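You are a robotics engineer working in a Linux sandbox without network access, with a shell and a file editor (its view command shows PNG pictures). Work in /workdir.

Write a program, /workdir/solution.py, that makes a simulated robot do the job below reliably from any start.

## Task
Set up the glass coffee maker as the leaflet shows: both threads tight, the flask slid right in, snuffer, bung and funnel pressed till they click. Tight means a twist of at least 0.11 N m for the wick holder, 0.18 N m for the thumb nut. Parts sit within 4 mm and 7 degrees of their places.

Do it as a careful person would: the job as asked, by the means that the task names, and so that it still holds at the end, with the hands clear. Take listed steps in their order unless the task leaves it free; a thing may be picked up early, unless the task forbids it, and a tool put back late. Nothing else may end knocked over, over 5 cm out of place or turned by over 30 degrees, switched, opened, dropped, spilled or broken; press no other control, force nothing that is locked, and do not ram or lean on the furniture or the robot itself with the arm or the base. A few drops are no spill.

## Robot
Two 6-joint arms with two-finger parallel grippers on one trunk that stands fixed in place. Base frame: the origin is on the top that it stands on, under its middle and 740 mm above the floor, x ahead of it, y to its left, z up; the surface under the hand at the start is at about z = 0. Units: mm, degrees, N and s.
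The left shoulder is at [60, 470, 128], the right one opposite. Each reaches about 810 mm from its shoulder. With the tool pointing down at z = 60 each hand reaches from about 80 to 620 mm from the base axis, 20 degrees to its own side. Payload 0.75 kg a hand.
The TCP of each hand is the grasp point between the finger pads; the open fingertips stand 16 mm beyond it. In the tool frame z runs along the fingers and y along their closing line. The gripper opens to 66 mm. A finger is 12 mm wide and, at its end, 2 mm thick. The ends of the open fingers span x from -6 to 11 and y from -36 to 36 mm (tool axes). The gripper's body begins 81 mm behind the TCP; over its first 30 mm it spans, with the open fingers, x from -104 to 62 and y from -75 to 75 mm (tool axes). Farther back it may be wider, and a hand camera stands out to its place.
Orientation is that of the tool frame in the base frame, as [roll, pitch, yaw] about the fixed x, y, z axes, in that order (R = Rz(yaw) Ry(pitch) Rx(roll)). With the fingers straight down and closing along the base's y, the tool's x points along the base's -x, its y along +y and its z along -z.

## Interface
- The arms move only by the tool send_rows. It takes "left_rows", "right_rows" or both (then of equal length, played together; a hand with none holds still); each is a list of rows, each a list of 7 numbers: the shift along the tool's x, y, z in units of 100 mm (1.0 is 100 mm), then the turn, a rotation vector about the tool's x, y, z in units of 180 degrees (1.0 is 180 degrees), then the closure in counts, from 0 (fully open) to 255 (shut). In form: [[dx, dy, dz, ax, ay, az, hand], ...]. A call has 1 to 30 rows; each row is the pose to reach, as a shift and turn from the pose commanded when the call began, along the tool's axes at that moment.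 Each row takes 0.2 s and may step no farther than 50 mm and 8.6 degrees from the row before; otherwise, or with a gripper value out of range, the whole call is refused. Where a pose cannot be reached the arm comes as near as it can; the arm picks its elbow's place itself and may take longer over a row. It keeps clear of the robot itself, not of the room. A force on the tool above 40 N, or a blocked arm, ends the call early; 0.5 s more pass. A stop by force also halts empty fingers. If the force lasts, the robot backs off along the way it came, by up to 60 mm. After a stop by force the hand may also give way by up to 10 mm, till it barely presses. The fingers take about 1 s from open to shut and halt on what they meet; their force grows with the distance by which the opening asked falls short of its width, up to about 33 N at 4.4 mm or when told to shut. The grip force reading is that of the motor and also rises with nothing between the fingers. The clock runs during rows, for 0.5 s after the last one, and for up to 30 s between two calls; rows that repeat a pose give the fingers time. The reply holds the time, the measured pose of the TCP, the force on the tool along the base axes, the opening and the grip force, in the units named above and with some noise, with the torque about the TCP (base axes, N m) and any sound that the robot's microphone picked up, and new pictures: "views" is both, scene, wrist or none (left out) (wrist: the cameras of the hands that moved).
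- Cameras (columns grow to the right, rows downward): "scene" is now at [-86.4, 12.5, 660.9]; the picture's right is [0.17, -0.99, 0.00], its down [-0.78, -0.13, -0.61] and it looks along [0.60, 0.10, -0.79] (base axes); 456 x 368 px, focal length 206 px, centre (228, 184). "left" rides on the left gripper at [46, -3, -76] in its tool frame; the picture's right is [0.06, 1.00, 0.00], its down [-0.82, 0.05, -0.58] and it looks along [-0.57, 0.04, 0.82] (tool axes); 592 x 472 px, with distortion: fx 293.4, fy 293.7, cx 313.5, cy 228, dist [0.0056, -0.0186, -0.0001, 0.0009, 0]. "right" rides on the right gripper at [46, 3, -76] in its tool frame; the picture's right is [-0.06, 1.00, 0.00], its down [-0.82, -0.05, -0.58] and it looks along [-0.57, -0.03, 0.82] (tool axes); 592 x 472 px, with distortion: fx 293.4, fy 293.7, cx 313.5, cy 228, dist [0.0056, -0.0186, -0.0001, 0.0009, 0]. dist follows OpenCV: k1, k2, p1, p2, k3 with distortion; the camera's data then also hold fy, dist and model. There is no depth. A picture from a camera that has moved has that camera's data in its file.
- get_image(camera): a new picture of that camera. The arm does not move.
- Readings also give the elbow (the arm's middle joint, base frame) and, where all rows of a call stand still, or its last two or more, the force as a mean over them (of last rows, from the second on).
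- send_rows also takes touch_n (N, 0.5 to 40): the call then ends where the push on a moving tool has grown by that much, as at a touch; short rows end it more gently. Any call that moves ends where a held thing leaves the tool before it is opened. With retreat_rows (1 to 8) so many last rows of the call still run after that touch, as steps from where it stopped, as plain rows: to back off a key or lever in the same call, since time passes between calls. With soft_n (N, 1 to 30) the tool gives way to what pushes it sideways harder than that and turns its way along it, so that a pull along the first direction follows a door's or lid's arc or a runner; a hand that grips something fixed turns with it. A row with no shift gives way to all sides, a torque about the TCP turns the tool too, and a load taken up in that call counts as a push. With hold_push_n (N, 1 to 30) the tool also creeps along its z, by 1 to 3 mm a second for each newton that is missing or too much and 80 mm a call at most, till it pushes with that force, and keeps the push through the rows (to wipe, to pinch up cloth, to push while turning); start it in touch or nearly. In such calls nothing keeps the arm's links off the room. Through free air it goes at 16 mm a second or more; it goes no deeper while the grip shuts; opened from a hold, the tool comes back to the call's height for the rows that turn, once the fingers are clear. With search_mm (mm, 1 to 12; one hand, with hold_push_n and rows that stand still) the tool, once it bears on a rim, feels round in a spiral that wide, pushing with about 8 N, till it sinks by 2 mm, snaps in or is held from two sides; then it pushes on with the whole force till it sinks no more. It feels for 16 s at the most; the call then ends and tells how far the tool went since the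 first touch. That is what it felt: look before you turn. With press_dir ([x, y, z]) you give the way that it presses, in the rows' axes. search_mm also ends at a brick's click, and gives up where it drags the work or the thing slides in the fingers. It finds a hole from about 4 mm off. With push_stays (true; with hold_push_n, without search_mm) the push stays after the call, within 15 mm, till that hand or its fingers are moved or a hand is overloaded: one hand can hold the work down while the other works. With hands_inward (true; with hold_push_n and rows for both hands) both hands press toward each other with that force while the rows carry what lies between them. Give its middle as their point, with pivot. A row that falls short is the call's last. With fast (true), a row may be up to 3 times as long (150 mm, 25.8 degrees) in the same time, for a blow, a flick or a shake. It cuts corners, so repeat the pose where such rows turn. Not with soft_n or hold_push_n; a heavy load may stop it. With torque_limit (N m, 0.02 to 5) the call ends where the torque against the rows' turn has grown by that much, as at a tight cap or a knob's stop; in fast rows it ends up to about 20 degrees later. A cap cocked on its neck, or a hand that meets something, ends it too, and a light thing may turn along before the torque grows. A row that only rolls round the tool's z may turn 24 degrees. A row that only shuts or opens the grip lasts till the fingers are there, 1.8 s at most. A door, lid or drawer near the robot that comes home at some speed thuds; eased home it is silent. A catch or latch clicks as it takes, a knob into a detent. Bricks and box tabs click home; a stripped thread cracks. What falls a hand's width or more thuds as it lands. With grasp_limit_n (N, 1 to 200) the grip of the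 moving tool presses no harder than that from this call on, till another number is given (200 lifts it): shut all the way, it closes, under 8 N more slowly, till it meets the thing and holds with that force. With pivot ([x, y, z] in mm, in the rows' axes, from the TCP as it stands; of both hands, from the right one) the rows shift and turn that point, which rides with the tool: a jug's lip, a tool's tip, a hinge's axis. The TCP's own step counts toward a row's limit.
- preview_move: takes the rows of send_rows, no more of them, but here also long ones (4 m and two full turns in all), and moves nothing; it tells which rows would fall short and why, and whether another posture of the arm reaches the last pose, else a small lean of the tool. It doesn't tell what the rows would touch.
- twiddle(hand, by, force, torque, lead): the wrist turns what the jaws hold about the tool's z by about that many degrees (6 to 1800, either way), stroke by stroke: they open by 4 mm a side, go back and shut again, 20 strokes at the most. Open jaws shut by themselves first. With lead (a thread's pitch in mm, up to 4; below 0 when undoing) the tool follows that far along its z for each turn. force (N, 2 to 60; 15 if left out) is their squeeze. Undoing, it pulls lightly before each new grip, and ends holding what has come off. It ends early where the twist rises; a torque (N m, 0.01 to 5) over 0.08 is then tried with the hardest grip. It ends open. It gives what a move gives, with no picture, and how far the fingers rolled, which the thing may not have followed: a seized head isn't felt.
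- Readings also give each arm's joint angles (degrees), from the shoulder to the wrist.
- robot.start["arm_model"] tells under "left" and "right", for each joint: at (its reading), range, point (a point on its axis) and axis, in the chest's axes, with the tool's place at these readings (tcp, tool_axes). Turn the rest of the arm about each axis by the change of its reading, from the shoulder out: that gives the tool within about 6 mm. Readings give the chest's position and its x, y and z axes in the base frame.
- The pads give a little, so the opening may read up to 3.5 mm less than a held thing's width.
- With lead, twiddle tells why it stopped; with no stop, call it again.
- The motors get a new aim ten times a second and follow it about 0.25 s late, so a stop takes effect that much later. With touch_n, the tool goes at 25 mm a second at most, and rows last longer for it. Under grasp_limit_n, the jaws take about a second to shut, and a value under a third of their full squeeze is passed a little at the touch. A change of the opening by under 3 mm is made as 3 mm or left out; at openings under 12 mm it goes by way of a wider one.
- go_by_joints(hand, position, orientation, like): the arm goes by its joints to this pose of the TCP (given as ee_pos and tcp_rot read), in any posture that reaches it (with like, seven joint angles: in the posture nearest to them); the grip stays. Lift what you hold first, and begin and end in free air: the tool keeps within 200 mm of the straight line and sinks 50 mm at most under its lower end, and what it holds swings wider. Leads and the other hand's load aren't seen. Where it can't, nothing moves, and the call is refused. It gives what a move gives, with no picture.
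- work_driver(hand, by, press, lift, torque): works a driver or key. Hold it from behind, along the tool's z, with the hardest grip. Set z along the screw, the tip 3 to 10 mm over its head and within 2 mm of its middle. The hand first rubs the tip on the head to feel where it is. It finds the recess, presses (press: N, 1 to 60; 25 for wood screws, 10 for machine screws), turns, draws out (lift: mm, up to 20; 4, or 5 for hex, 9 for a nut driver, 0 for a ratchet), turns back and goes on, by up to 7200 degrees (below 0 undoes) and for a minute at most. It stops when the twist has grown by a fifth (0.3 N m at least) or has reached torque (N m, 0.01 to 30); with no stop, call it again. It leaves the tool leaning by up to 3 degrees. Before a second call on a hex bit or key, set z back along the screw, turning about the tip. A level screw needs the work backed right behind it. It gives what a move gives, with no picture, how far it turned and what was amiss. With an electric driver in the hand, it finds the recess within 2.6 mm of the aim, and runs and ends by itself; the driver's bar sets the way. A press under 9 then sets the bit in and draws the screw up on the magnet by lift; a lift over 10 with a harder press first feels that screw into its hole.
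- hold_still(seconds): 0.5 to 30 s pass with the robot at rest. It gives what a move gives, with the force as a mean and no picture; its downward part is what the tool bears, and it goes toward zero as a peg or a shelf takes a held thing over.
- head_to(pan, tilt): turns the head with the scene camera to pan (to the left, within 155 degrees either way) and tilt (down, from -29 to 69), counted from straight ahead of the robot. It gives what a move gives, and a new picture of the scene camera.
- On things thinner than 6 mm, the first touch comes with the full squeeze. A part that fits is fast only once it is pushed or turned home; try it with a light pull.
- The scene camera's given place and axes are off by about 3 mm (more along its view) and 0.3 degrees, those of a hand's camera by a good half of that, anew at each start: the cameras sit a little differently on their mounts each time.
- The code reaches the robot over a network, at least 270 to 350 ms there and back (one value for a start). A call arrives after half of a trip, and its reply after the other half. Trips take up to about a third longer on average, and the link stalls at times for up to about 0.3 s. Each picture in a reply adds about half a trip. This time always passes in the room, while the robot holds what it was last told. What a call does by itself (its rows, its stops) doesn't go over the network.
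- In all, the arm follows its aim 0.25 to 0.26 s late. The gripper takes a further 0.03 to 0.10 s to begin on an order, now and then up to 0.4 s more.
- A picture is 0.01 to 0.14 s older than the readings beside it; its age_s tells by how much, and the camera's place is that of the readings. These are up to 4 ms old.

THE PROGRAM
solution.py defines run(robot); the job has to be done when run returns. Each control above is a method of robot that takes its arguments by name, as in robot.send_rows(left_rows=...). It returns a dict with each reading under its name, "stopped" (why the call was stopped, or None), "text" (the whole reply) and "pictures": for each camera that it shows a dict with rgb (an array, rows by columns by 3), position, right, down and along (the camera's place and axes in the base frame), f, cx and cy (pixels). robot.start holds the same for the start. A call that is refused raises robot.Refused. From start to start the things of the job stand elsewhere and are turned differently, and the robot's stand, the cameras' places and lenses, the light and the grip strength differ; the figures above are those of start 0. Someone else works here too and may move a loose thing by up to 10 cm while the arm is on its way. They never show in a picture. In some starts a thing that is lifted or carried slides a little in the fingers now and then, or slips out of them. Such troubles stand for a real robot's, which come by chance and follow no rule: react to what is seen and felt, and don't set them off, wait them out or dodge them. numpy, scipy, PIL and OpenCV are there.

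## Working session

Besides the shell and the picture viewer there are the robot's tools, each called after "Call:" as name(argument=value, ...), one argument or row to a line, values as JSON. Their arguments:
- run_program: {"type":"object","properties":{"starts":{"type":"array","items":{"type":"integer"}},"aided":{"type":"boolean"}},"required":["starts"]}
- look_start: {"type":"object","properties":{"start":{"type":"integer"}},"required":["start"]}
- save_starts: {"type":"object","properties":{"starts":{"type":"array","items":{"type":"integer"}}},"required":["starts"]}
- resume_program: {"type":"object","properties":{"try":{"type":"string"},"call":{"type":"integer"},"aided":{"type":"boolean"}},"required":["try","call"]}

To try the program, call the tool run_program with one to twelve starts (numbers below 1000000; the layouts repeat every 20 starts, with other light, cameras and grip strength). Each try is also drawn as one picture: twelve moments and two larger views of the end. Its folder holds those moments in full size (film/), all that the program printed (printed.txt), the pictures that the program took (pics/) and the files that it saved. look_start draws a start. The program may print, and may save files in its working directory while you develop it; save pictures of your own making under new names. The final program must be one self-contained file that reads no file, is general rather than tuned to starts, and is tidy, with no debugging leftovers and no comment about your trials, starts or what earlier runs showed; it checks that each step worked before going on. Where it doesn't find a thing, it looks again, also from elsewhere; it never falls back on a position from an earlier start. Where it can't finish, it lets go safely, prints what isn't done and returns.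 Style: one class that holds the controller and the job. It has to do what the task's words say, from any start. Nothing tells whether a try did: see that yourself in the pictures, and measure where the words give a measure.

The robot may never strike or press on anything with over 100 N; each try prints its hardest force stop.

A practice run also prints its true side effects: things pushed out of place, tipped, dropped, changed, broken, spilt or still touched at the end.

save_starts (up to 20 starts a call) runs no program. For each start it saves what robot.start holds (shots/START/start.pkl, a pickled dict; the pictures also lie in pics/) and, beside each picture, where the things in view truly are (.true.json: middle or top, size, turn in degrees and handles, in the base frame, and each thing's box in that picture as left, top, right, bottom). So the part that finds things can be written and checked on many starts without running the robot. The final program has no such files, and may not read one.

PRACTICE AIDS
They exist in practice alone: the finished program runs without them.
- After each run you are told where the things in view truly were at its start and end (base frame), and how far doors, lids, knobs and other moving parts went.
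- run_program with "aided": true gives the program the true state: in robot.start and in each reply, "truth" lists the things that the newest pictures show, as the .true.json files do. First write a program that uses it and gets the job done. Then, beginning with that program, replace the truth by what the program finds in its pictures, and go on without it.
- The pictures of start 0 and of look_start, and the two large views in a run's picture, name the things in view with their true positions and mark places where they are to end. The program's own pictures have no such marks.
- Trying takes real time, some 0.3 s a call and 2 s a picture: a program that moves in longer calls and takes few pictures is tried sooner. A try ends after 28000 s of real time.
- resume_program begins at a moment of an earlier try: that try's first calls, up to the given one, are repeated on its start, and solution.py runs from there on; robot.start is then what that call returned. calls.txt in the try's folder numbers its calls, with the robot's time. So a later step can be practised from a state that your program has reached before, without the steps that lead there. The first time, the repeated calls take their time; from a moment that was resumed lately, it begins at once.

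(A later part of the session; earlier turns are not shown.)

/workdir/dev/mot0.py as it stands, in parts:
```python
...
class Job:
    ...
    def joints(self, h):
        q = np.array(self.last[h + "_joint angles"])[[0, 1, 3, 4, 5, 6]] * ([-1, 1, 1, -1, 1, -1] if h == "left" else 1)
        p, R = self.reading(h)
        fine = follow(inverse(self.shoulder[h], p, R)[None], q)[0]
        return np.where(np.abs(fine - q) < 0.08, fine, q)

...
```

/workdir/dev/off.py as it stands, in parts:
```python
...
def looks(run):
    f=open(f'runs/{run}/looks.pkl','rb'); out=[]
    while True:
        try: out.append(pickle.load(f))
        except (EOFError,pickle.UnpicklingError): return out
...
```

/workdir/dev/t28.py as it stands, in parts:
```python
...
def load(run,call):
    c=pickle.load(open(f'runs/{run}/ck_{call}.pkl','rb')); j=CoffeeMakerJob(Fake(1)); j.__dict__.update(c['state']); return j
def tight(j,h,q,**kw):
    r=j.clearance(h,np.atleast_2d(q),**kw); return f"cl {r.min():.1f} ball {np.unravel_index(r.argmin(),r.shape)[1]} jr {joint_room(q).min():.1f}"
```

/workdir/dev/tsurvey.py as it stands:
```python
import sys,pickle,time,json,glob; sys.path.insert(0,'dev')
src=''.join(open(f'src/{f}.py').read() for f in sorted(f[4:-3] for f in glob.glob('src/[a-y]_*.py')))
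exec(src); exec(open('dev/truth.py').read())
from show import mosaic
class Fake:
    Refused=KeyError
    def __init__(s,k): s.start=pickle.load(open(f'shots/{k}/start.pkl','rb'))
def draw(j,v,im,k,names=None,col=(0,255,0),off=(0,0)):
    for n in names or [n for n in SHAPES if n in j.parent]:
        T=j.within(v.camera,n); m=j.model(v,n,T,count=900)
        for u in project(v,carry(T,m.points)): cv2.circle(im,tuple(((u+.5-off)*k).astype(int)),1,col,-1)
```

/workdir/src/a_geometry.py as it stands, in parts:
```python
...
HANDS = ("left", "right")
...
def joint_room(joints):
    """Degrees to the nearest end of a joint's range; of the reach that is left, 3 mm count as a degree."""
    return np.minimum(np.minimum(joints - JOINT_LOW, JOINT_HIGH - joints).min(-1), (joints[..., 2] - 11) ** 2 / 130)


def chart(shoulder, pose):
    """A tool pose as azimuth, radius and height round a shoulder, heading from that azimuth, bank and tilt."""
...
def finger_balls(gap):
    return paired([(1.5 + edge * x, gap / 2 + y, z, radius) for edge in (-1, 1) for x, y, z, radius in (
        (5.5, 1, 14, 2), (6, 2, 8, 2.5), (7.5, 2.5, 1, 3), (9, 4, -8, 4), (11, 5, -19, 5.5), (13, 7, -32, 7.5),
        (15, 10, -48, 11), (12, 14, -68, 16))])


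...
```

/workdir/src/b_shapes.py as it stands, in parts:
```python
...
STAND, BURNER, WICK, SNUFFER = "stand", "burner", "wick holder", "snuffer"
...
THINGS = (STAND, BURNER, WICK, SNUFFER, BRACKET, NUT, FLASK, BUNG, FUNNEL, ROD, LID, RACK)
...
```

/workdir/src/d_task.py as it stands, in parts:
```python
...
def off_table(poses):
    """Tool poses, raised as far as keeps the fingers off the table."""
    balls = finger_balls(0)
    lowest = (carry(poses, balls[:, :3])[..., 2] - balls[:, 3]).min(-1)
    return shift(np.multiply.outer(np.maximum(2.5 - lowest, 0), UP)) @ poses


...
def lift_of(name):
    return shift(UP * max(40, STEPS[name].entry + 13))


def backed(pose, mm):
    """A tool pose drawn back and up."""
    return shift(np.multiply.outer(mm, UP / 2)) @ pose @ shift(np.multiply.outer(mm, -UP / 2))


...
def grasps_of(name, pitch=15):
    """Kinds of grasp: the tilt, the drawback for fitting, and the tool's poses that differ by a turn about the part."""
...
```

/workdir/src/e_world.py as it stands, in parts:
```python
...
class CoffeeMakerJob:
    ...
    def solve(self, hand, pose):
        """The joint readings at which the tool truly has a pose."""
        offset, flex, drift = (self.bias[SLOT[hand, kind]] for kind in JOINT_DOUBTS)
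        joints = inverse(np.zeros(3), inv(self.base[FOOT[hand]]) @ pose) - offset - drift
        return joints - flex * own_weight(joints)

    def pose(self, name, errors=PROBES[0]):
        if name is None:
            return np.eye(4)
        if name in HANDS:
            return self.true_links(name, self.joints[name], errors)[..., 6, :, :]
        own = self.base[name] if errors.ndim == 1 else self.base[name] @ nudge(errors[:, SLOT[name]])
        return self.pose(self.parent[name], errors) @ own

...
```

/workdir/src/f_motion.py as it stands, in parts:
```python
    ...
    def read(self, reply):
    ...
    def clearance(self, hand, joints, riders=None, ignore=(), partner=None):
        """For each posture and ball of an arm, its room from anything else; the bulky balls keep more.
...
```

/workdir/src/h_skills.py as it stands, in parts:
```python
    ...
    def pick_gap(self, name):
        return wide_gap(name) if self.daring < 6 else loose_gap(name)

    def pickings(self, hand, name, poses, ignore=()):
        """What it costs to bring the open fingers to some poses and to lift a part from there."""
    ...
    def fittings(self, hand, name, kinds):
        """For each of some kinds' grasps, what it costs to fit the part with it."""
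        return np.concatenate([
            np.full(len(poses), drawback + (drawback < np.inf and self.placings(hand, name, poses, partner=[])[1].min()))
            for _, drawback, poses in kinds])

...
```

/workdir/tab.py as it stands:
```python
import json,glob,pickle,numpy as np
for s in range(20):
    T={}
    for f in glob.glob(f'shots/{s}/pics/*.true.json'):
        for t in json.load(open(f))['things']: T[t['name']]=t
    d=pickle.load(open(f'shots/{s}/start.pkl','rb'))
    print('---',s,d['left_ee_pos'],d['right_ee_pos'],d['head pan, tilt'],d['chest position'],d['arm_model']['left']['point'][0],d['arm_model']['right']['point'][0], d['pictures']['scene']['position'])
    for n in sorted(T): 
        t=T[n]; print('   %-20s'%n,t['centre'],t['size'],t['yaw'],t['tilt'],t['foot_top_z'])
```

```bash
cd /workdir; grep -n "heard" runs/051_start8/log.txt | cut -c1-200; W=170 ./lg 051_start8 610 636 "lost|stand|burner|filter|lid|bung|thumb|snuffer|wick|bracket"
```

```text
470:   ~ heard: snap
1235:   ~ heard: snap
1372:   ~ heard: pop
1380:   ~ heard: snap
610 t1365 insert/slide_in/feed/inch l n2 p[181.3 -44.5 363.1] F[ 0.3 -6.5 2.4] T[ 0.26 0.15 -0.05] g4.5
611 t1366 insert/slide_in/feed/inch l n2 p[181.2 -44.3 357.5] F[ 0.4 -5.9 3.4] T[ 0.29 0.11 -0.04] g4.5
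612 t1368 insert/slide_in/feed/inch l n2 p[181.4 -44.3 352.5] F[ 0.7 -5. 3.8] T[ 0.45 0.18 -0.03] g4.5
613 t1369 insert/slide_in/feed/inch l n2 p[180.7 -44. 347.5] F[ 0.3 -4. 2.1] T[ 0.21 0.11 -0.02] g4.5
614 t1370 insert/slide_in/feed/inch l n2 p[180.8 -44.4 336.6] F[ 0.6 -6.2 1.9] T[ 0.12 0.11 -0.02] g4.5
615 t1371 insert/slide_in/feed/inch l n2 p[180.6 -44. 332.7] F[-0.1 -4.9 2.1] T[ 0.4 0.21 -0.04] g4.5
616 t1372 insert/slide_in/feed/inch l n2 p[180. -44.4 328.1] F[-0.4 -3.6 0.7] T[0.11 0.02 0.1 ] g4.5
617 t1374 insert/slide_in/feed/inch l n2 p[179.8 -45.4 324.6] F[-1.5 1.3 2.7] T[ 0.4 0.21 -0.06] g4.5
618 t1375 insert/slide_in/feed/inch l n2 p[179.4 -43.7 323.1] F[-0.3 -4.1 2.9] T[ 0.35 0.23 -0.04] g4.5
619 t1376 insert/slide_in/feed/inch l n2 p[179.5 -44. 322.5] F[-0.2 5.5 1.7] T[ 0.07 0.29 -0.07] g4.5 
 ~ heard: pop
620 t1378 insert/slide_in/feed/inch l n2 p[179.7 -44.4 322.4] F[-0.1 5.6 1.4] T[ 0.04 0.1 -0.03] g4.5
621 t1379 insert/slide_in/feed/inch l n2 p[179.5 -44.1 322.3] F[ 0.6 -3.5 7.3] T[ 0.3 0.27 -0.08] g4.5
622 t1380 insert/slide_in/feed/inch l n2 p[179.6 -44.1 322.3] F[-0.2 1.6 7.1] T[ 0.46 0.36 -0.07] g4.5
623 t1382 install/insert/press_home/press l n4 p[179.4 -44. 322.1] F[ 2.1 -0.1 8.6] T[ 0.07 -0.04 0.05] g4.5
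624 t1384 install/insert/press_home/press l n4 p[179.3 -44. 321.8] F[ 3.5 -1.2 11. ] T[ 0.01 0.07 -0.04] g4.5
625 t1385 install/insert/press_home/press l n4 p[179. -43.4 321.6] F[ 4.1 -1.6 11.5] T[-0.23 -0.15 0.04] g4.5
626 t1387 install/insert/press_home/press l n4 p[178.8 -42.9 322.5] F[ 5. -0.3 14.4] T[-0.04 -0.05 0.09] g4.5 
 ~ heard: snap
627 t1388 install/insert/press l n4 p[178.4 -43.1 323.1] F[-0.2 1.2 0.5] T[ 0.19 0.14 -0.06] g4.5
628 LOOK 117 left <module>/install/insert
 funnel ok n265 fit0.44 ev13 chi2 d252 mv[-0.4 3.2 0.2 0.9 0. -0.1] err[-5.9 1.1 -0.5] tilt 0.9/1
629 LOOK 118 right <module>/install/insert
 funnel ok n352 fit0.52 ev11 chi0 d211 mv[-0.5 0.4 0. 0.1 0.2 -0. ] err[-5.8 0.9 -0.3] tilt 1.0/1
 flask ok n244 fit0.73 ev26 chi1 d230 mv[ 0.7 1.7 -0.1 0.5 -0.1 0. ] err[-6.8 -1.9 -0.3] tilt 0.3/0
 funnel holderok n369 fit0.45 ev24 chi5 d509 mv[ 2. 0.6 -0.6 0.6 -0.5 0.1] err[-3.9 0.9 -0.4] tilt 0.6/0 yaw -0.3
630 t1394 install/grip l n1 p[178.3 -43.5 323.6] F[ 0. -2. 0.6] T[0.09 0.02 0. ] g24.4
631 t1397 install/glide l n8 p[172.5 -31.7 355. ] F[ 0.2 2. -2.1] T[ 0.01 -0.02 0. ] g24.4
632 LOOK 119 left <module>/install
 funnel ok n334 fit0.48 ev21 chi2 d284 mv[ 0. -4.2 0.2 -1.4 -0.3 0. ] err[-6.6 1.2 -0.1] tilt 0.3/0
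633 LOOK 120 right <module>/install
 funnel ok n371 fit0.51 ev11 chi1 d212 mv[ 0.3 1.3 -0.3 0.3 -0.1 -0. ] err[-6.5 0.8 -0.4] tilt 0.1/0
 flask ok n235 fit0.74 ev26 chi2 d230 mv[-0.8 2. 0.6 0.3 0.1 -0.1] err[-6.7 -0.9 -0.5] tilt 0.2/0
 funnel holderok n363 fit0.43 ev23 chi3 d509 mv[ 1.9 0.2 -0.5 0.2 0. 0.4] err[-3.9 0.9 -0.3] tilt 0.6/0 yaw -0.3
634 t1407 install/park r n27 p[ 392.2 -413.1 413.3] F[ 0.6 -0.7 0.3] T[ 0. 0. -0.01] g65.8
 went right chart[ 10. 330. 280. 0. 0. 20.] cost 0 cpu 0.4
=== push_in flask call 634 t1407 wall 1495 cpu 192
 misfit flask [-1.63 0.75 -0.4 ] lean 1.2 doubt 0.49
=== install filter rod call 634 t1407 wall 1495 cpu 192
 misfit filter rod [ 7.88 -357.9 -175.44] lean 0.4 doubt 7.70
635 t1409 fetch/pick/go_over/grip l n1 p[173.1 -32. 356.3] F[0.9 0.7 0.2] T[-0.06 0.04 -0.02] g37.5
636 t1416 fetch/pick/go_over l n30 p[ 94.7 285.5 179. ] F[ 0. -0.3 0.9] T[-0.03 -0.03 0.08] g37.5
```

```bash
cd /workdir && W=170 ./lg 051_start0 1052 1066 "lost|stand|burner|filter|lid|thumb|snuffer|wick|bracket" | head -50; grep -n "heard" runs/051_start0/log.txt | cut -c1-200
```

```text
1052 t2101 insert/slide_in/feed/inch l n2 p[454.5 66.6 205.1] F[-0.4 -0.4 5.8] T[0.18 0.15 0.01] g50.7
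1053 t2103 install/insert/press l n4 p[454.5 66.6 205.2] F[ 1.2 -1.3 -0.1] T[-0.05 -0.01 -0.03] g50.7
1054 LOOK 154 left <module>/install/insert
 flask ok n349 fit0.54 ev19 chi0 d198 mv[-0.1 0.6 0.1 0.2 0. 0. ] err[7.6 5.1 0.1] tilt 0.7/1
 bung ok n162 fit0.65 ev40 chi1 d313 mv[-0.6 0.9 0.1 0.2 -0.3 0.2] err[7.6 6.2 0.1] tilt 0.5/0
1055 LOOK 155 right <module>/install/insert
 flask ok n228 fit0.56 ev13 chi3 d241 mv[-1.2 0.5 0.1 0.3 0.6 0. ] err[ 7.2 4.9 -0. ] tilt 0.8/1
 bung ok n60 fit0.64 ev8 chi0 d371 mv[-2.5 -0.9 2. -0.1 0.1 -0. ] err[7.5 6.2 0.1] tilt 0.5/0
 misfit flask [-0.48 -0.03 0.09] lean 0.7 doubt 0.31
1056 t2107 install/grip l n1 p[454.4 67. 205.4] F[ 0.7 -1.3 0.6] T[-0.04 0. 0.01] g62.6
1057 t2110 install/glide l n9 p[450.2 71.6 247. ] F[ 1.3 -1.3 0.9] T[ 0.03 -0.01 -0.02] g62.6
1058 LOOK 156 left <module>/install
 flask ok n355 fit0.55 ev23 chi0 d239 mv[ 1.2 0.4 -0.5 0.4 -0.6 -0. ] err[ 7.4 4.5 -0.5] tilt 0.1/0
 bung ok n146 fit0.70 ev46 chi0 d349 mv[-0.8 0.2 1.5 -0.1 -0.7 0. ] err[7.5 6.2 0.1] tilt 0.5/0
1059 LOOK 157 right <module>/install
 flask ok n313 fit0.59 ev25 chi1 d242 mv[-0.9 0.5 0.3 0.1 0.3 0. ] err[ 7.3 4.5 -0.1] tilt 0.2/0
 bung ok n60 fit0.72 ev8 chi0 d371 mv[-2.3 -0.9 1.8 -0.4 0.1 -0.1] err[7.5 6.2 0.1] tilt 0.5/0
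 misfit flask [-0.34 -0.04 -0.23] lean 0.6 doubt 0.33
1060 t2118 install/park r n24 p[ 441. -404.3 403.1] F[-3.7 -0.1 -5.5] T[-0.02 -0.11 0.01] g66.0
 went right chart[ 10. 400. 280. 0. 0. 20.] cost 1 cpu 0.0
=== push_in flask call 1060 t2118 wall 2054 cpu 323
 misfit flask [-0.33 -0.03 -0.16] lean 0.5 doubt 0.31
=== install bung call 1060 t2118 wall 2054 cpu 323
 misfit bung [ 85.08 -76.14 -189.66] lean 0.7 doubt 2.62
1061 t2120 fetch/pick/go_over/grip l n1 p[450.2 72. 245.8] F[ 1.1 -0.5 1.2] T[ 0.01 -0.01 -0.02] g65.6
!!! no clear way for the left arm ['step', 'install', 'fetch', 'pick', 'go_over', 'go_to_best', 'go_to_best']
=== install bung call 1061 t2120 wall 2054 cpu 323
 misfit bung [ 85.08 -76.14 -189.66] lean 0.7 doubt 2.62
!!! no clear way for the left arm ['step', 'install', 'fetch', 'pick', 'go_over', 'go_to_best', 'go_to_best']
=== install bung call 1061 t2120 wall 2055 cpu 323
 misfit bung [ 85.08 -76.14 -189.66] lean 0.7 doubt 2.62
!!! no clear way for the left arm ['step', 'install', 'fetch', 'pick', 'go_over', 'go_to_best', 'go_to_best']
=== install bung call 1061 t2120 wall 2055 cpu 324
 misfit bung [ 85.08 -76.14 -189.66] lean 0.7 doubt 2.62
1062 t2122 fetch/pick/go_over/grip l n1 p[449.9 72.4 245.5] F[-1.2 0.4 -1.4] T[-0.07 -0.04 0. ] g52.7
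!!! no clear way for the left arm ['step', 'install', 'fetch', 'pick', 'go_over', 'go_to_best', 'go_to_best']
=== install bung call 1062 t2122 wall 2056 cpu 324
 misfit bung [ 85.08 -76.14 -189.66] lean 0.7 doubt 2.62
!!! no clear way for the left arm ['step', 'install', 'fetch', 'pick', 'go_over', 'go_to_best', 'go_to_best']
=== install bung call 1062 t2122 wall 2056 cpu 325
 misfit bung [ 85.08 -76.14 -189.66] lean 0.7 doubt 2.62
1063 t2124 fetch/pick/go_over/grip l n1 p[449.5 73.1 246.6] F[-4.7 5.4 -2.7] T[-0.04 -0.02 0.01] g65.6
!!! no clear way for the left arm ['step', 'install', 'fetch', 'pick', 'go_over', 'go_to_best', 'go_to_best']
=== install bung call 1063 t2124 wall 2057 cpu 325
 misfit bung [ 85.08 -76.14 -189.66] lean 0.7 doubt 2.62
1064 t2126 fetch/pick/go_over/grip l n1 p[449.8 71.7 246.9] F[ 0.6 -1.2 1.7] T[0.11 0.03 0.04] g52.7
!!! no clear way for the left arm ['step', 'install', 'fetch', 'pick', 'go_over', 'go_to_best', 'go_to_best']
=== install bung call 1064 t2126 wall 2058 cpu 325
 misfit bung [ 85.08 -76.14 -189.66] lean 0.7 doubt 2.62
!!! no clear way for the left arm ['step', 'install', 'fetch', 'pick', 'go_over', 'go_to_best', 'go_to_best']
892:   ~ heard: snap
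```

```bash
cd /workdir && grep -H "heard" runs/0[45]*/log.txt | grep -v "heard: snap$" | cut -c1-200; cat dev/off.py; cat dev/t28.py | head -30; python3 - <<'E'
exec(open('dev/off.py').read())
for run in ('051_start0','051_start1','051_start19'):
    last=None
    for l in looks(run):
        d={TN.get(t['name']):t for t in l['truth'] or []}
        if SNUFFER in d and WICK in d and d[SNUFFER]['centre'][2]>40:
            s=(d[SNUFFER]['centre'][2],d[WICK]['centre'][2],d[SNUFFER]['tilt'],d[WICK]['tilt'])
            if s!=last: print(run,l['call'],s)
            last=s
E
```

```text
runs/041_start1/log.txt:   ~ heard: pop
runs/042_start1/log.txt:   ~ heard: pop
runs/049_start14/log.txt:   ~ heard: thud
runs/051_start8/log.txt:   ~ heard: pop
exec(open('dev/tsurvey.py').read())
import copy
def looks(run):
    f=open(f'runs/{run}/looks.pkl','rb'); out=[]
    while True:
        try: out.append(pickle.load(f))
        except (EOFError,pickle.UnpicklingError): return out
def restore(l,j=None):
    if j is None: j=CoffeeMakerJob(Fake(1)); j.__dict__.update(copy.deepcopy(l['state']))
    else:
        for h in HANDS: j.forget_drift(h,l['state']['joints'][h]-j.joints[h])
        for k in ('joints','gap'): setattr(j,k,copy.deepcopy(l['state'][k]))
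    p={**l['picture'],'rgb':cv2.imdecode(l['picture']['rgb'],1)}
    return j,j.view(l['camera'],p),np.ascontiguousarray(p['rgb'][...,::-1])
exec(open('dev/off.py').read())
def load(run,call):
    c=pickle.load(open(f'runs/{run}/ck_{call}.pkl','rb')); j=CoffeeMakerJob(Fake(1)); j.__dict__.update(c['state']); return j
def tight(j,h,q,**kw):
    r=j.clearance(h,np.atleast_2d(q),**kw); return f"cl {r.min():.1f} ball {np.unravel_index(r.argmin(),r.shape)[1]} jr {joint_room(q).min():.1f}"
051_start0 405 (51.0, 47.0, 0, 0)
051_start0 435 (89.0, 47.0, 1, 0)
051_start0 438 (90.0, 47.0, 1, 0)
051_start0 443 (73.0, 47.0, 2, 0)
051_start0 459 (59.0, 48.0, 0, 0)
051_start0 460 (59.0, 49.0, 0, 1)
051_start0 463 (58.0, 47.0, 0, 0)
051_start1 179 (50.0, 46.0, 0, 0)
051_start1 182 (88.0, 46.0, 1, 0)
051_start1 185 (90.0, 46.0, 1, 0)
051_start1 192 (73.0, 46.0, 1, 0)
051_start1 205 (57.0, 46.0, 0, 0)
051_start19 206 (50.0, 46.0, 0, 0)
051_start19 208 (92.0, 46.0, 0, 0)
051_start19 211 (93.0, 46.0, 1, 0)
051_start19 217 (71.0, 46.0, 0, 0)
051_start19 218 (70.0, 46.0, 0, 0)
051_start19 231 (57.0, 46.0, 1, 0)
051_start19 235 (57.0, 46.0, 0, 0)
```

```bash
cd /workdir && W=150 ./lg 051_start0 366 380 "lost|stand|filter|lid|thumb|snuffer|bung|flask|funnel|bracket" | head -40;  W=150 ./lg 051_start0 448 464 "lost|stand|filter|lid|thumb|bung|flask|funnel|bracket" | head -50; cat dev/t16.py
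```

```text
366 t792 screw/shut_on/settle/inch l n2 p[454.1 69.8 47. ] F[-2.4 2.7 3.3] T[-0.17 -0.07 -0.05] g41.5
367 t794 screw/shut_on/settle/inch l n2 p[454.2 69.5 49.6] F[-5.7 5.2 -0.6] T[-0.03 -0.05 0.04] g41.5
368 t795 screw/shut_on/settle/inch l n2 p[454.9 70.2 49.6] F[ 1.6 -1.1 0.2] T[-0.02 0.04 0. ] g41.5
369 t796 screw/shut_on/grip l n1 p[455. 69.8 49.8] F[ 2.9 -1.6 -0.2] T[0.04 0.01 0. ] g29.6
370 t798 screw/stroke/press l n4 p[455.6 70. 49.1] F[-2. 1.3 18.8] T[-0.12 -0.05 -0.02] g29.6
371 t799 screw/stroke/swing l n3 p[455.6 70.2 47.1] F[ 4.1 -4.7 21.7] T[0.13 0.22 0.12] g29.6
 twist 0.109 701 0
372 t801 screw/stroke/swing l n3 p[455.8 70. 47. ] F[-1.4 -1. 19.4] T[0.01 0.1 0.12] g29.6
 twist 0.117 709 0
373 t802 screw/stroke/swing l n3 p[455.7 69.9 46.9] F[ 3.2 -4.7 23. ] T[0.1 0.23 0.22] g29.6
 twist 0.210 717 0
374 t804 screw/stroke/swing l n2 p[455.5 69.7 47. ] F[-2.7 1.1 20.1] T[-0.07 0.15 0.23] g29.6
 twist 0.229 720 0
375 t805 screw/press l n4 p[455.4 69. 49.3] F[-5. 5.6 -0.3] T[-0.05 -0.11 0.03] g29.6
376 t806 screw/grip l n1 p[456.9 68.1 49. ] F[ 3.5 -3.2 0.3] T[ 0.03 0.07 -0.01] g41.5
377 t809 screw/glide l n9 p[456.5 68. 89.2] F[ 2.7 -1.9 1.3] T[-0.01 0.03 -0.01] g41.5
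378 LOOK 57 left <module>/screw
 burner ok n246 fit0.79 ev44 chi7 d166 mv[-1.4 -0.4 -0.4 -1. -0.3 -0.1] err[5.1 3.7 0.1] tilt 0.7/0
 wick holder ok n286 fit0.68 ev37 chi0 d140 mv[ 0. -0.2 1. 0.2 -0.3 -0. ] err[ 5.2 3.7 -0.1] tilt 0.2/0
 misfit wick holder [-0.1 -0.24 0.83] lean 0.6 doubt 0.39
379 t814 withdraw/press l n4 p[456.2 68.6 91.1] F[-4.7 4.4 -1.9] T[-0.03 -0.04 0.04] g41.5
380 t815 withdraw/grip l n1 p[456.5 67.1 90.8] F[ 2.1 -1.9 2. ] T[ 0.04 0.02 -0.01] g56.4
448 t968 insert/slide_in/feed/inch l n2 p[454.9 69. 74.9] F[ 0.1 -0.3 -0.1] T[0.06 0.04 0.01] g16.7
449 t970 insert/slide_in/feed/inch l n2 p[455.9 69.1 72.3] F[ 3.2 -3.4 1.1] T[0.01 0.06 0.01] g16.7
450 t971 insert/slide_in/feed/inch l n2 p[455.7 69.3 68. ] F[-0.2 0.7 0.6] T[0.02 0.04 0.01] g16.7
451 t972 insert/slide_in/feed/inch l n2 p[455.9 68.4 67.4] F[ 1.8 -1.1 1.7] T[-0.01 -0.09 0.01] g16.7
452 t974 insert/slide_in/feed/inch l n2 p[456.1 68.2 67.2] F[ 1.4 -0.6 7.3] T[0.1 0.06 0.03] g16.7
453 t975 insert/slide_in/feed/inch l n2 p[456. 68.4 67.3] F[-3.8 3.7 5.5] T[-0.06 -0.04 0.01] g16.7
454 t976 insert/slide_in/feed/inch l n2 p[455.9 68.5 67.3] F[-2.8 2.4 5.8] T[-0.07 -0.07 0.03] g16.7
455 t978 install/insert/press_home/press l n4 p[455.9 68.5 67.3] F[-0.5 0.7 6.4] T[ 0.01 -0.03 0.04] g16.7
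456 t979 install/insert/press_home/press l n4 p[455.8 68.9 66.9] F[-0.6 0.9 7.7] T[-0.08 0. 0.03] g16.7
457 t981 install/insert/press_home/press l n4 p[456. 68.8 65.9] F[-2.3 3.3 9. ] T[-0.09 -0.11 0.05] g16.7 
 ~ heard: snap
458 t983 install/insert/press l n4 p[456.1 68.4 67.5] F[-3.3 4.3 -1.9] T[-0.06 -0.01 -0.01] g16.7
459 LOOK 72 left <module>/install/insert
 burner ok n198 fit0.56 ev29 chi10 d149 mv[-1.5 -0.6 -0.3 0.1 -1.1 -0.1] err[ 7.3 2.1 -0.8] tilt 0.6/1
 wick holder ok n98 fit0.47 ev10 chi4 d124 mv[-0.1 0.5 -1.6 -1.2 0.6 0.1] err[ 7.4 2.8 -1.1] tilt 0.2/0
 snuffer ok n61 fit0.85 ev20 chi0 d106 mv[ 0. 0. 0.4 0.2 -0.3 0. ] err[6.7 4. 0.4] tilt 0.1/0
460 LOOK 73 right <module>/install/insert
 burner ok n115 fit0.74 ev38 chi41 d214 mv[ 1.9 -0. 1.1 1. -0.6 1. ] err[ 7.3 3.1 -1.8] tilt 0.6/1
 wick holder ok n98 fit0.68 ev29 chi16 d201 mv[-1. 0.5 1.2 0.4 1.4 0.6] err[ 7.5 3.6 -1.9] tilt 0.1/1
461 t988 install/grip l n1 p[456.2 68.3 68. ] F[-3.4 2.8 -1.2] T[-0.05 -0.02 0.01] g28.6
462 t991 install/glide l n9 p[459. 70.2 105.6] F[ 4.1 -4. 1.4] T[0.04 0.03 0. ] g28.6
463 LOOK 74 left <module>/install
 burner ok n181 fit0.68 ev40 chi7 d183 mv[-0.3 -0.1 3.2 -0.1 -0.8 -0. ] err[7.8 3.1 0.3] tilt 0.6/0
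 wick holder ok n145 fit0.75 ev33 chi13 d158 mv[-0.4 0.8 0.9 0.3 -0.9 0.2] err[7.4 4.2 0.2] tilt 0.2/0
 snuffer ok n112 fit0.76 ev37 chi1 d144 mv[-0.1 -0.3 -1.3 -0.6 -0.8 -0. ] err[6.6 4.4 0.6] tilt 0.8/0
464 LOOK 75 right <module>/install
 burner ok n120 fit0.72 ev37 chi9 d215 mv[ 0.7 0.2 -0.7 0.4 0.2 0.3] err[6.7 3.7 0.2] tilt 0.6/0
 wick holder ok n110 fit0.73 ev32 chi3 d200 mv[-2. -0.1 0.3 -0.1 0.9 0.1] err[6.7 4.1 0.2] tilt 0.1/0
 snuffer ok n76 fit0.66 ev17 chi2 d196 mv[-0.6 0.3 -0.6 -0.6 -0.5 -0.4] err[ 6.4 4.4 -0.1] tilt 1.0/0
import sys,pickle; sys.path.insert(0,'.'); sys.path.insert(0,'dev')
import numpy as np
def looks(run):
    f=open(f'runs/{run}/looks.pkl','rb')
    while True:
        try: yield pickle.load(f)
        except EOFError: return
for run in sys.argv[1:]:
    T={}; last=None; out=[];out2=[]
    for l in looks(run):
        for t in l['truth'] or []: T[t['name']]=t
        tu=tuple(round(v) for v in l['state']['turned'].values())
        names={t['name'] for t in l['truth'] or []}
        w=[n for n in names if 'wick' in n]; b=[n for n in names if 'burner' in n or 'lamp' in n]; nu=[n for n in names if 'nut' in n]; st=[n for n in names if 'stand' in n]
        if w and b and l['state']['parent']['wick holder']=='burner' and l['state']['parent']['snuffer'] is None: 
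            e=(tu[0],T[w[0]]['yaw'],T[b[0]]['yaw'])
            if e not in out: out.append(e)
        if nu and st and l['state']['parent']['thumb nut']=='stand':
            e=(tu[1],T[nu[0]]['yaw'],T[st[0]]['yaw'])
            if e not in out2: out2.append(e)
    print(run,out); print('   ',out2[:1],out2[-6:])
print(T[w[0]] if w else list(T.values())[0])
```

```bash
cd /workdir && cat > dev/t42.py <<'E'
exec(open('dev/t28.py').read())
j=load(sys.argv[1],int(sys.argv[2])); name=eval(sys.argv[3]); j.daring=int(sys.argv[4]) if len(sys.argv)>4 else 0
print({n:j.pose(n)[:3,3].round().tolist() for n in THINGS}); print(j.leaflet.round(2), j.table.round())
kinds=grasps_of(name,4 if j.daring else 15); tilts=np.concatenate([[k.tilt]*len(k.poses) for k in kinds]); poses=off_table(j.pose(name)@np.vstack([k.poses for k in kinds]))
for h in HANDS:
    p=j.pickings(h,name,poses); f=j.fittings(h,name,kinds); print(h,'here',chart(j.shoulder[h],j.pose(h)).round(),tight(j,h,j.joints[h]))
    for t in sorted(set(tilts)):
        m=np.flatnonzero(tilts==t); b=m[p[m].argmin()]
        if p[b]<np.inf or f[b]<np.inf: print('  tilt',t,'pick',p[b].round(),(p[m]<np.inf).sum(),'fit',f[b].round(),chart(j.shoulder[h],poses[b]).round(), tight(j,h,j.solve(h,backed(poses[b],70))))
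E
python3 dev/t42.py 051_start0 1060 BUNG 3
```

```text
{'stand': [463.0, 72.0, 0.0], 'burner': [464.0, 71.0, 6.0], 'wick holder': [464.0, 71.0, 34.0], 'snuffer': [464.0, 71.0, 49.0], 'bracket': [448.0, 2.0, 177.0], 'thumb nut': [448.0, 2.0, 196.0], 'flask': [463.0, 71.0, 76.0], 'bung': [577.0, 83.0, 0.0], 'funnel': [360.0, 290.0, 18.0], 'filter rod': [387.0, 366.0, 15.0], 'lid': [595.0, 409.0, -0.0], 'funnel holder': [368.0, 321.0, -0.0]}
[[  1.     0.04   0.   284.66]
 [  0.     1.     0.   135.  ]
 [ -0.05   1.     0.   126.47]
 [ -1.     0.    -0.   -65.  ]
 [ -1.    -0.05  -0.   -62.72]
 [ -1.    -0.09  -0.   -52.02]
 [  0.    -1.     0.   315.  ]
 [  0.03  -1.     0.   319.03]
 [  1.     0.     0.   295.  ]
 [  0.     0.     1.   280.  ]
 [  0.04  -1.     0.   315.83]
 [ -0.04   1.     0.   122.99]
 [  0.86   0.03   0.5  237.38]
 [ -0.99  -0.04   0.14 -47.51]] [[  0.   1.   0. 675.]
 [ -1.   0.   0. 215.]
 [  0.  -1.   0. 570.]
 [  1.  -0.   0. 685.]]
left here [-45. 557. 119.   5.  -1.  22.] cl 30.5 ball 68 jr 11.8
  tilt -45 pick inf 0 fit 34.0 [-37. 650. -95.  37.   0. -45.] cl -40.4 ball 9 jr -11.9
  tilt -30 pick inf 0 fit 26.0 [-37. 648. -94.  37.   0. -30.] cl -39.1 ball 9 jr -3.0
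  tilt -20 pick inf 0 fit 25.0 [-37. 647. -94.  37.   0. -20.] cl -36.1 ball 9 jr -2.2
  tilt 20 pick inf 0 fit 22.0 [-37. 643. -94.  37.   0.  20.] cl -8.3 ball 19 jr 1.1
  tilt 30 pick inf 0 fit 22.0 [-37. 642. -94.  38.   0.  30.] cl -27.7 ball 23 jr 11.9
  tilt 40 pick inf 0 fit 26.0 [-37. 641. -95.  38.   0.  40.] cl -40.1 ball 19 jr 21.9
  tilt 45 pick inf 0 fit 28.0 [-37. 641. -95.  38.   0.  45.] cl -42.7 ball 19 jr 26.5
  tilt 50 pick inf 0 fit 30.0 [-37. 640. -96.  38.   0.  50.] cl -38.2 ball 20 jr 28.1
  tilt 55 pick inf 0 fit 33.0 [-37. 640. -97.  38.   0.  55.] cl -40.3 ball 20 jr 28.2
  tilt 60 pick inf 0 fit 36.0 [-37. 640. -98.  38.   0.  60.] cl -39.0 ball 21 jr 27.8
right here [ 10. 398. 280.  -0.  -0.  20.] cl 95.3 ball 8 jr 11.7
  tilt -45 pick inf 0 fit 44.0 [ 47. 760. -95. -46.   0. -45.] cl 8.4 ball 37 jr -10.1
  tilt 45 pick inf 0 fit 35.0 [ 47. 753. -95. -47.   0.  45.] cl -45.1 ball 5 jr -3.5
  tilt 50 pick inf 0 fit 31.0 [ 47. 752. -96. -47.   0.  50.] cl -48.5 ball 5 jr -4.8
  tilt 55 pick inf 0 fit 36.0 [ 47. 752. -97. -47.   0.  55.] cl -51.7 ball 5 jr -6.3
  tilt 60 pick inf 0 fit 47.0 [ 47. 752. -98. -47.   0.  60.] cl -54.8 ball 5 jr -7.8
```

View /workdir/runs/051_start0/film.png

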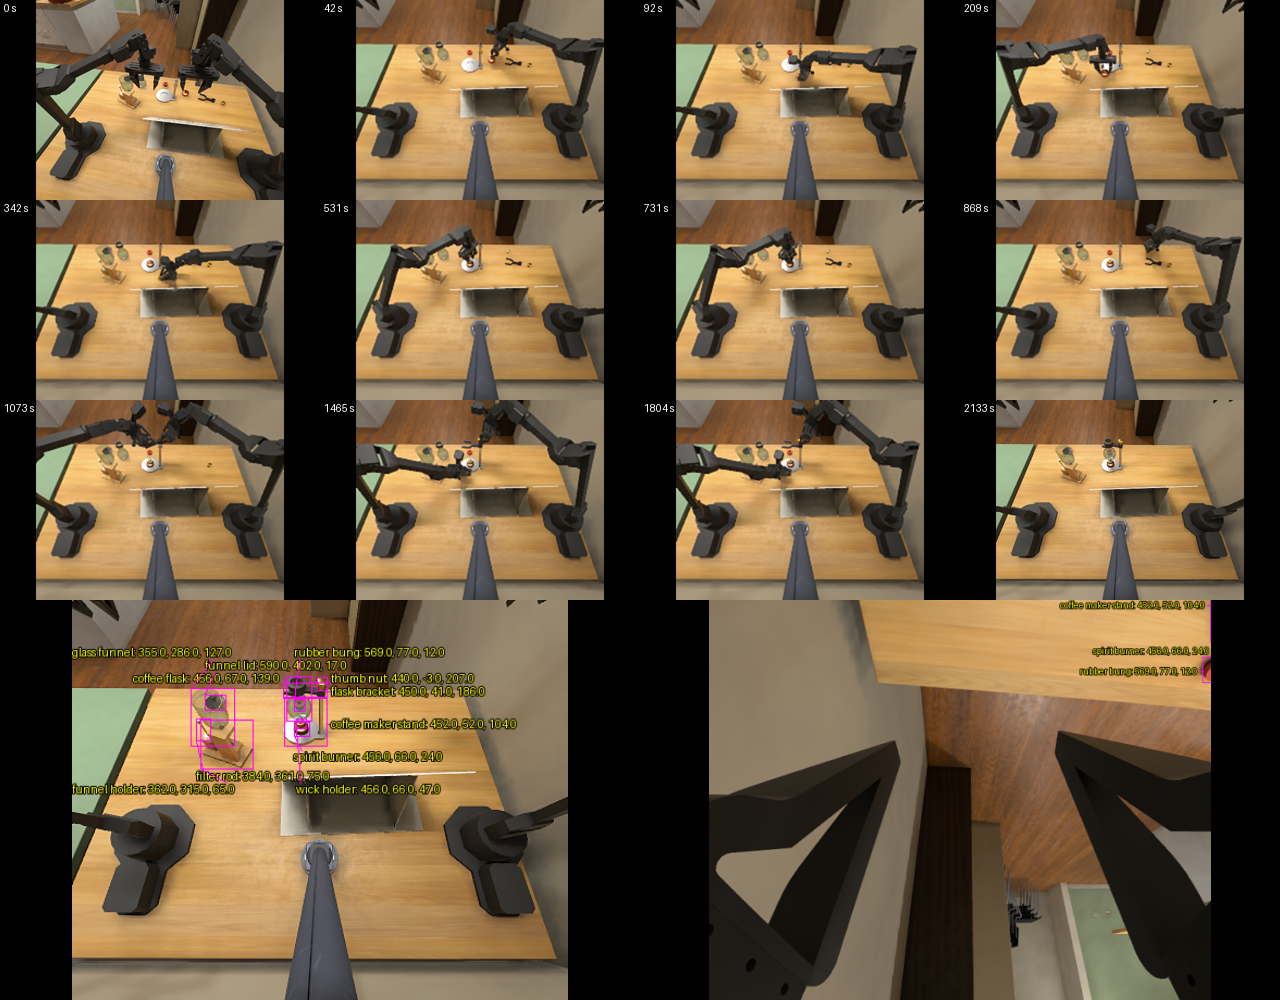

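```bash
cd /workdir && cat > dev/t43.py <<'E'
exec(open('dev/t28.py').read())
def culprit(j,h,q,riders,ignore=()):
    base=j.clearance(h,q,riders,ignore,[]).min(); out=[]
    for n in THINGS:
        if j.clearance(h,q,riders,(*ignore,n),[]).min()>base+.01: out.append(n)
    return out
if __name__=='__main__':
  j=load(sys.argv[1],int(sys.argv[2])); name=eval(sys.argv[3]); j.daring=3
  kinds=grasps_of(name,4); tilts=np.concatenate([[k.tilt]*len(k.poses) for k in kinds]); poses=off_table(j.pose(name)@np.vstack([k.poses for k in kinds]))
  for h in HANDS:
    R=finger_balls(j.pick_gap(name)); P=np.concatenate([backed(poses[:,None],[0,25,70]),lift_of(name)@poses[:,None]],1); q=j.solve(h,P); jr=joint_room(q).min(1)
    for t in sorted(set(tilts)):
        m=np.flatnonzero((tilts==t)&(jr>0)&(poses[:,2,2]<-0.45))
        if not len(m): continue
        r=j.clearance(h,q[m].reshape(-1,6),R,[name],[]).reshape(len(m),-1); b=r.min(1).argmax()
        print(h,t,len(m),f'cl {r[b].min():.1f} jr {jr[m[b]]:.1f}',np.unravel_index(r[b].argmin(),(4,r.shape[1]//4)),chart(j.shoulder[h],poses[m[b]]).round(),culprit(j,h,q[m[b]],R,[name]))
E
python3 dev/t43.py 051_start0 1060 BUNG; python3 dev/t42.py 051_start0 11 BUNG 3 | grep -v "pick inf"; python3 tab.py | head -60 | cut -c1-250
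```

```text
left -45 30 cl -30.3 jr 19.2 (np.int64(0), np.int64(13)) [-37. 641. -95. 141.  -0. -45.] ['funnel']
left -30 25 cl -17.7 jr 15.1 (np.int64(0), np.int64(13)) [-37. 641. -94. 157.  -0. -30.] ['funnel']
left -20 16 cl -18.9 jr 4.7 (np.int64(0), np.int64(11)) [ -37.  643.  -94. -163.   -0.  -20.] ['funnel']
left 20 20 cl -16.3 jr 2.5 (np.int64(1), np.int64(19)) [-37. 643. -94.  29.   0.  20.] ['flask']
left 30 28 cl -17.7 jr 15.1 (np.int64(0), np.int64(13)) [-37. 641. -94. -23.   0.  30.] ['funnel']
left 40 32 cl -26.1 jr 19.7 (np.int64(0), np.int64(14)) [-37. 641. -95. -35.   0.  40.] ['funnel']
left 45 32 cl -30.3 jr 19.2 (np.int64(0), np.int64(13)) [-37. 641. -95. -39.   0.  45.] ['funnel']
left 50 28 cl -25.1 jr 4.2 (np.int64(3), np.int64(11)) [-36. 642. -96. -63.   0.  50.] ['funnel']
left 55 26 cl -18.7 jr 3.9 (np.int64(3), np.int64(11)) [-36. 642. -97. -63.   0.  55.] ['funnel']
left 60 28 cl -12.5 jr 3.2 (np.int64(3), np.int64(11)) [-36. 642. -98. -63.   0.  60.] ['funnel']
right 55 7 cl -18.7 jr 0.4 (np.int64(1), np.int64(34)) [ 47. 750. -97.  14.  -0.  55.] ['flask']
right 60 10 cl -11.9 jr 1.1 (np.int64(3), np.int64(34)) [ 47. 750. -98.  18.  -0.  60.] ['flask']
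{'stand': [461.0, 73.0, 0.0], 'burner': [507.0, -82.0, -0.0], 'wick holder': [-0.0, -0.0, -5000.0], 'snuffer': [-0.0, -0.0, -5000.0], 'bracket': [-0.0, -0.0, -5000.0], 'thumb nut': [-0.0, -0.0, -5000.0], 'flask': [533.0, 271.0, -0.0], 'bung': [575.0, 82.0, -0.0], 'funnel': [358.0, 291.0, 18.0], 'filter rod': [385.0, 366.0, 16.0], 'lid': [-0.0, -0.0, -5000.0], 'funnel holder': [368.0, 320.0, -0.0]}
[[  1.     0.04   0.   284.66]
 [  0.     1.     0.   135.  ]
 [ -0.05   1.     0.   126.47]
 [ -1.     0.    -0.   -65.  ]
 [ -1.    -0.05  -0.   -62.72]
 [ -1.    -0.09  -0.   -52.02]
 [  0.    -1.     0.   315.  ]
 [  0.03  -1.     0.   319.03]
 [  1.     0.     0.   295.  ]
 [  0.     0.     1.   280.  ]
 [  0.04  -1.     0.   315.83]
 [ -0.04   1.     0.   122.99]
 [  0.86   0.03   0.5  237.38]
 [ -0.99  -0.04   0.14 -47.51]] [[  0.   1.   0. 675.]
 [ -1.   0.   0. 215.]
 [  0.  -1.   0. 570.]
 [  1.  -0.   0. 685.]]
left here [ -9. 329. 281.  -0.   0.  20.] cl 127.8 ball 19 jr 19.8
  tilt -45 pick 22.0 8 fit 34.0 [ -37.  640.  -95. -155.   -0.  -45.] cl 16.3 ball 34 jr 23.4
  tilt -30 pick 13.0 10 fit 26.0 [ -37.  642.  -94. -139.    0.  -30.] cl 26.4 ball 34 jr 10.1
  tilt 30 pick 13.0 10 fit 22.0 [-37. 642. -94.  41.  -0.  30.] cl 26.4 ball 43 jr 10.1
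  tilt 40 pick 8.0 9 fit 26.0 [-37. 641. -95.  41.  -0.  40.] cl 11.4 ball 43 jr 19.5
  tilt 45 pick 10.0 8 fit 28.0 [-37. 640. -95.  25.   0.  45.] cl 16.3 ball 43 jr 23.4
  tilt 50 pick 9.0 5 fit 30.0 [-37. 639. -96.  25.   0.  50.] cl 16.6 ball 40 jr 19.4
  tilt 55 pick 14.0 4 fit 33.0 [-37. 639. -97.  25.   0.  55.] cl 16.4 ball 40 jr 17.6
right here [ 57. 535. 123.  -9.   0.  18.] cl 44.3 ball 9 jr 12.3
--- 0 [258.0, 131.3, 297.3] [278.0, -75.7, 296.1] [9.7, 52.4] [0.1, 0.1, 127.9] [60.0, 470.0, -48.0] [60.0, -470.0, -48.0] [-86.4  12.5 660.9]
   coffee flask         [527.0, 266.0, 63.0] [80.0, 80.0, 126.0] 58.0 0 [0.0, 126.0]
   coffee maker stand   [453.0, 55.0, 104.0] [154.0, 124.0, 207.0] 81.0 0 [0.0, 207.0]
   filter rod           [384.0, 361.0, 75.0] [34.0, 34.0, 117.0] 69.0 0 [16.0, 133.0]
   flask bracket        [481.0, -243.0, 10.0] [116.0, 56.0, 20.0] 75.0 0 [0.0, 20.0]
   funnel holder        [362.0, 315.0, 65.0] [150.0, 80.0, 130.0] 69.0 0 [0.0, 130.0]
   funnel lid           [590.0, 402.0, 17.0] [74.0, 74.0, 34.0] 74.0 0 [0.0, 34.0]
   glass funnel         [355.0, 286.0, 127.0] [70.0, 70.0, 217.0] 69.0 0 [18.0, 235.0]
   leaflet              [174.0, -92.0, 133.0] [420.0, 193.0, 265.0] 92.0 0 [0.0, 265.0]
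   rubber bung          [569.0, 77.0, 12.0] [42.0, 42.0, 24.0] 67.0 0 [0.0, 24.0]
   snuffer cap          [588.0, -217.0, 9.0] [18.0, 18.0, 18.0] 84.0 0 [0.0, 18.0]
   spirit burner        [502.0, -86.0, 18.0] [52.0, 52.0, 36.0] 71.0 0 [0.0, 36.0]
   thumb nut            [452.0, -352.0, 12.0] [28.0, 28.0, 23.0] 68.0 0 [0.0, 23.0]
   wick holder          [579.0, -5.0, 14.0] [31.0, 31.0, 27.0] 120.0 0 [0.0, 27.0]
--- 1 [265.3, 115.7, 297.3] [303.7, -181.4, 297.3] [2.7, 58.2] [-0.0, -0.0, 128.1] [60.0, 470.0, -48.0] [60.0, -470.0, -48.0] [-91.4   3.3 653.7]
   coffee flask         [233.0, 204.0, 63.0] [80.0, 80.0, 126.0] 69.0 0 [0.0, 126.0]
   coffee maker stand   [221.0, -12.0, 104.0] [154.0, 124.0, 207.0] 94.0 0 [0.0, 207.0]
   filter rod           [100.0, 288.0, 75.0] [34.0, 34.0, 117.0] 57.0 0 [16.0, 133.0]
   flask bracket        [101.0, -177.0, 10.0] [116.0, 56.0, 20.0] 104.0 0 [0.0, 20.0]
   funnel holder        [70.0, 248.0, 65.0] [150.0, 80.0, 130.0] 57.0 0 [0.0, 130.0]
   funnel lid           [243.0, 323.0, 17.0] [74.0, 74.0, 34.0] 119.0 0 [0.0, 34.0]
   glass funnel         [56.0, 221.0, 127.0] [70.0, 70.0, 217.0] 57.0 0 [18.0, 235.0]
   rubber bung          [351.0, 95.0, 12.0] [42.0, 42.0, 24.0] 110.0 0 [0.0, 24.0]
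   snuffer cap          [257.0, -321.0, 9.0] [18.0, 18.0, 18.0] 61.0 0 [0.0, 18.0]
   spirit burner        [297.0, -221.0, 18.0] [52.0, 52.0, 36.0] 106.0 0 [0.0, 36.0]
   thumb nut            [168.0, -379.0, 12.0] [28.0, 28.0, 23.0] 70.0 0 [0.0, 23.0]
   wick holder          [354.0, 8.0, 14.0] [31.0, 31.0, 27.0] 67.0 0 [0.0, 27.0]
--- 2 [300.1, 468.7, 323.9] [311.5, -280.3, 323.8] [2.2, 53.7] [-0.1, -0.3, 127.9] [60.0, 470.0, -48.0] [60.0, -470.0, -48.0] [-86.7   2.8 659.2]
   coffee flask         [317.0, 217.0, 63.0] [80.0, 80.0, 126.0] 73.0 0 [0.0, 126.0]
   coffee maker stand   [163.0, -26.0, 104.0] [154.0, 124.0, 207.0] 71.0 0 [0.0, 207.0]
   filter rod           [150.0, 244.0, 75.0] [34.0, 34.0, 117.0] 61.0 0 [16.0, 133.0]
   flask bracket        [112.0, -303.0, 10.0] [116.0, 56.0, 20.0] 91.0 0 [0.0, 20.0]
   funnel holder        [122.0, 202.0, 65.0] [150.0, 80.0, 130.0] 61.0 0 [0.0, 130.0]
   funnel lid           [323.0, 324.0, 17.0] [74.0, 74.0, 34.0] 84.0 0 [0.0, 34.0]
   glass funnel         [111.0, 174.0, 127.0] [70.0, 70.0, 217.0] 61.0 0 [18.0, 235.0]
   rubber bung          [328.0, 118.0, 12.0] [42.0, 42.0, 24.0] 89.0 0 [0.0, 24.0]
   snuffer cap          [251.0, -255.0, 9.0] [18.0, 18.0, 18.0] 113.0 0 [0.0, 18.0]
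   spirit burner        [317.0, -198.0, 18.0] [52.0, 52.0, 36.0] 99.0 0 [0.0, 36.0]
   thumb nut            [290.0, -336.0, 12.0] [28.0, 28.0, 23.0] 70.0 0 [0.0, 23.0]
   wick holder          [244.0, -193.0, 14.0] [31.0, 31.0, 27.0] 100.0 0 [0.0, 27.0]
--- 3 [396.8, 469.4, 291.3] [323.8, -265.2, 297.9] [-0.7, 58.6] [-0.0, 0.0, 127.8] [60.0, 470.0, -48.0] [60.0, -470.0, -48.0] [-91.8  -0.7 653.1]
   coffee flask         [287.0, 195.0, 63.0] [80.0, 80.0, 126.0] 103.0 0 [0.0, 126.0]
   coffee maker stand   [216.0, -45.0, 104.0] [154.0, 124.0, 207.0] 115.0 0 [0.0, 207.0]
   filter rod           [69.0, 225.0, 75.0] [34.0, 34.0, 117.0] 109.0 0 [16.0, 133.0]
   flask bracket        [227.0, -281.0, 10.0] [116.0, 56.0, 20.0] 87.0 0 [0.0, 20.0]
   funnel lid           [219.0, 372.0, 17.0] [74.0, 74.0, 34.0] 122.0 0 [0.0, 34.0]
   glass funnel         [96.0, 150.0, 127.0] [70.0, 70.0, 217.0] 109.0 0 [18.0, 235.0]
   rubber bung          [348.0, 106.0, 12.0] [42.0, 42.0, 24.0] 98.0 0 [0.0, 24.0]
   snuffer cap          [292.0, -339.0, 9.0] [18.0, 18.0, 18.0] 91.0 0 [0.0, 18.0]
   spirit burner        [346.0, -193.0, 18.0] [52.0, 52.0, 36.0] 116.0 0 [0.0, 36.0]
   thumb nut            [304.0, -394.0, 12.0] [28.0, 28.0, 23.0] 92.0 0 [0.0, 23.0]
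   wick holder          [356.0, -92.0, 14.0] [31.0, 31.0, 27.0] 65.0 0 [0.0, 27.0]
--- 4 [260.7, 126.9, 297.5] [271.5, -96.9, 296.4] [4.0, 51.5] [-0.0, -0.1, 127.9] [60.0, 470.0, -48.0] [60.0, -470.0, -48.0] [-84.6   5.4 662.1]
   coffee flask         [514.0, 257.0, 63.0] [80.0, 80.0, 126.0] 84.0 0 [0.0, 126.0]
   coffee maker stand   [412.0, 68.0, 104.0] [154.0, 124.0, 207.0] 62.0 0 [0.0, 207.0]
   filter rod           [343.0, 386.0, 75.0] [34.0, 34.0, 117.0] 125.0 0 [16.0, 133.0]
   flask bracket        [436.0, -238.0, 10.0] [116.0, 56.0, 20.0] 120.0 0 [0.0, 20.0]
   funnel holder        [369.0, 342.0, 65.0] [150.0, 80.0, 130.0] 125.0 0 [0.0, 130.0]
   funnel lid           [530.0, 401.0, 17.0] [74.0, 74.0, 34.0] 78.0 0 [0.0, 34.0]
   glass funnel         [389.0, 320.0, 127.0] [70.0, 70.0, 217.0] 125.0 0 [18.0, 235.0]Traceback (most recent call last):
  File "/workdir/tab.py", line 9, in <module>
    t=T[n]; print('   %-20s'%n,t['centre'],t['size'],t['yaw'],t['tilt'],t['foot_top_z'])
            ~~~~~^^^^^^^^^^^^^^^^^^^^^^^^^^^^^^^^^^^^^^^^^^^^^^^^^^^^^^^^^^^^^^^^^^^^^^^
BrokenPipeError: [Errno 32] Broken pipe
```

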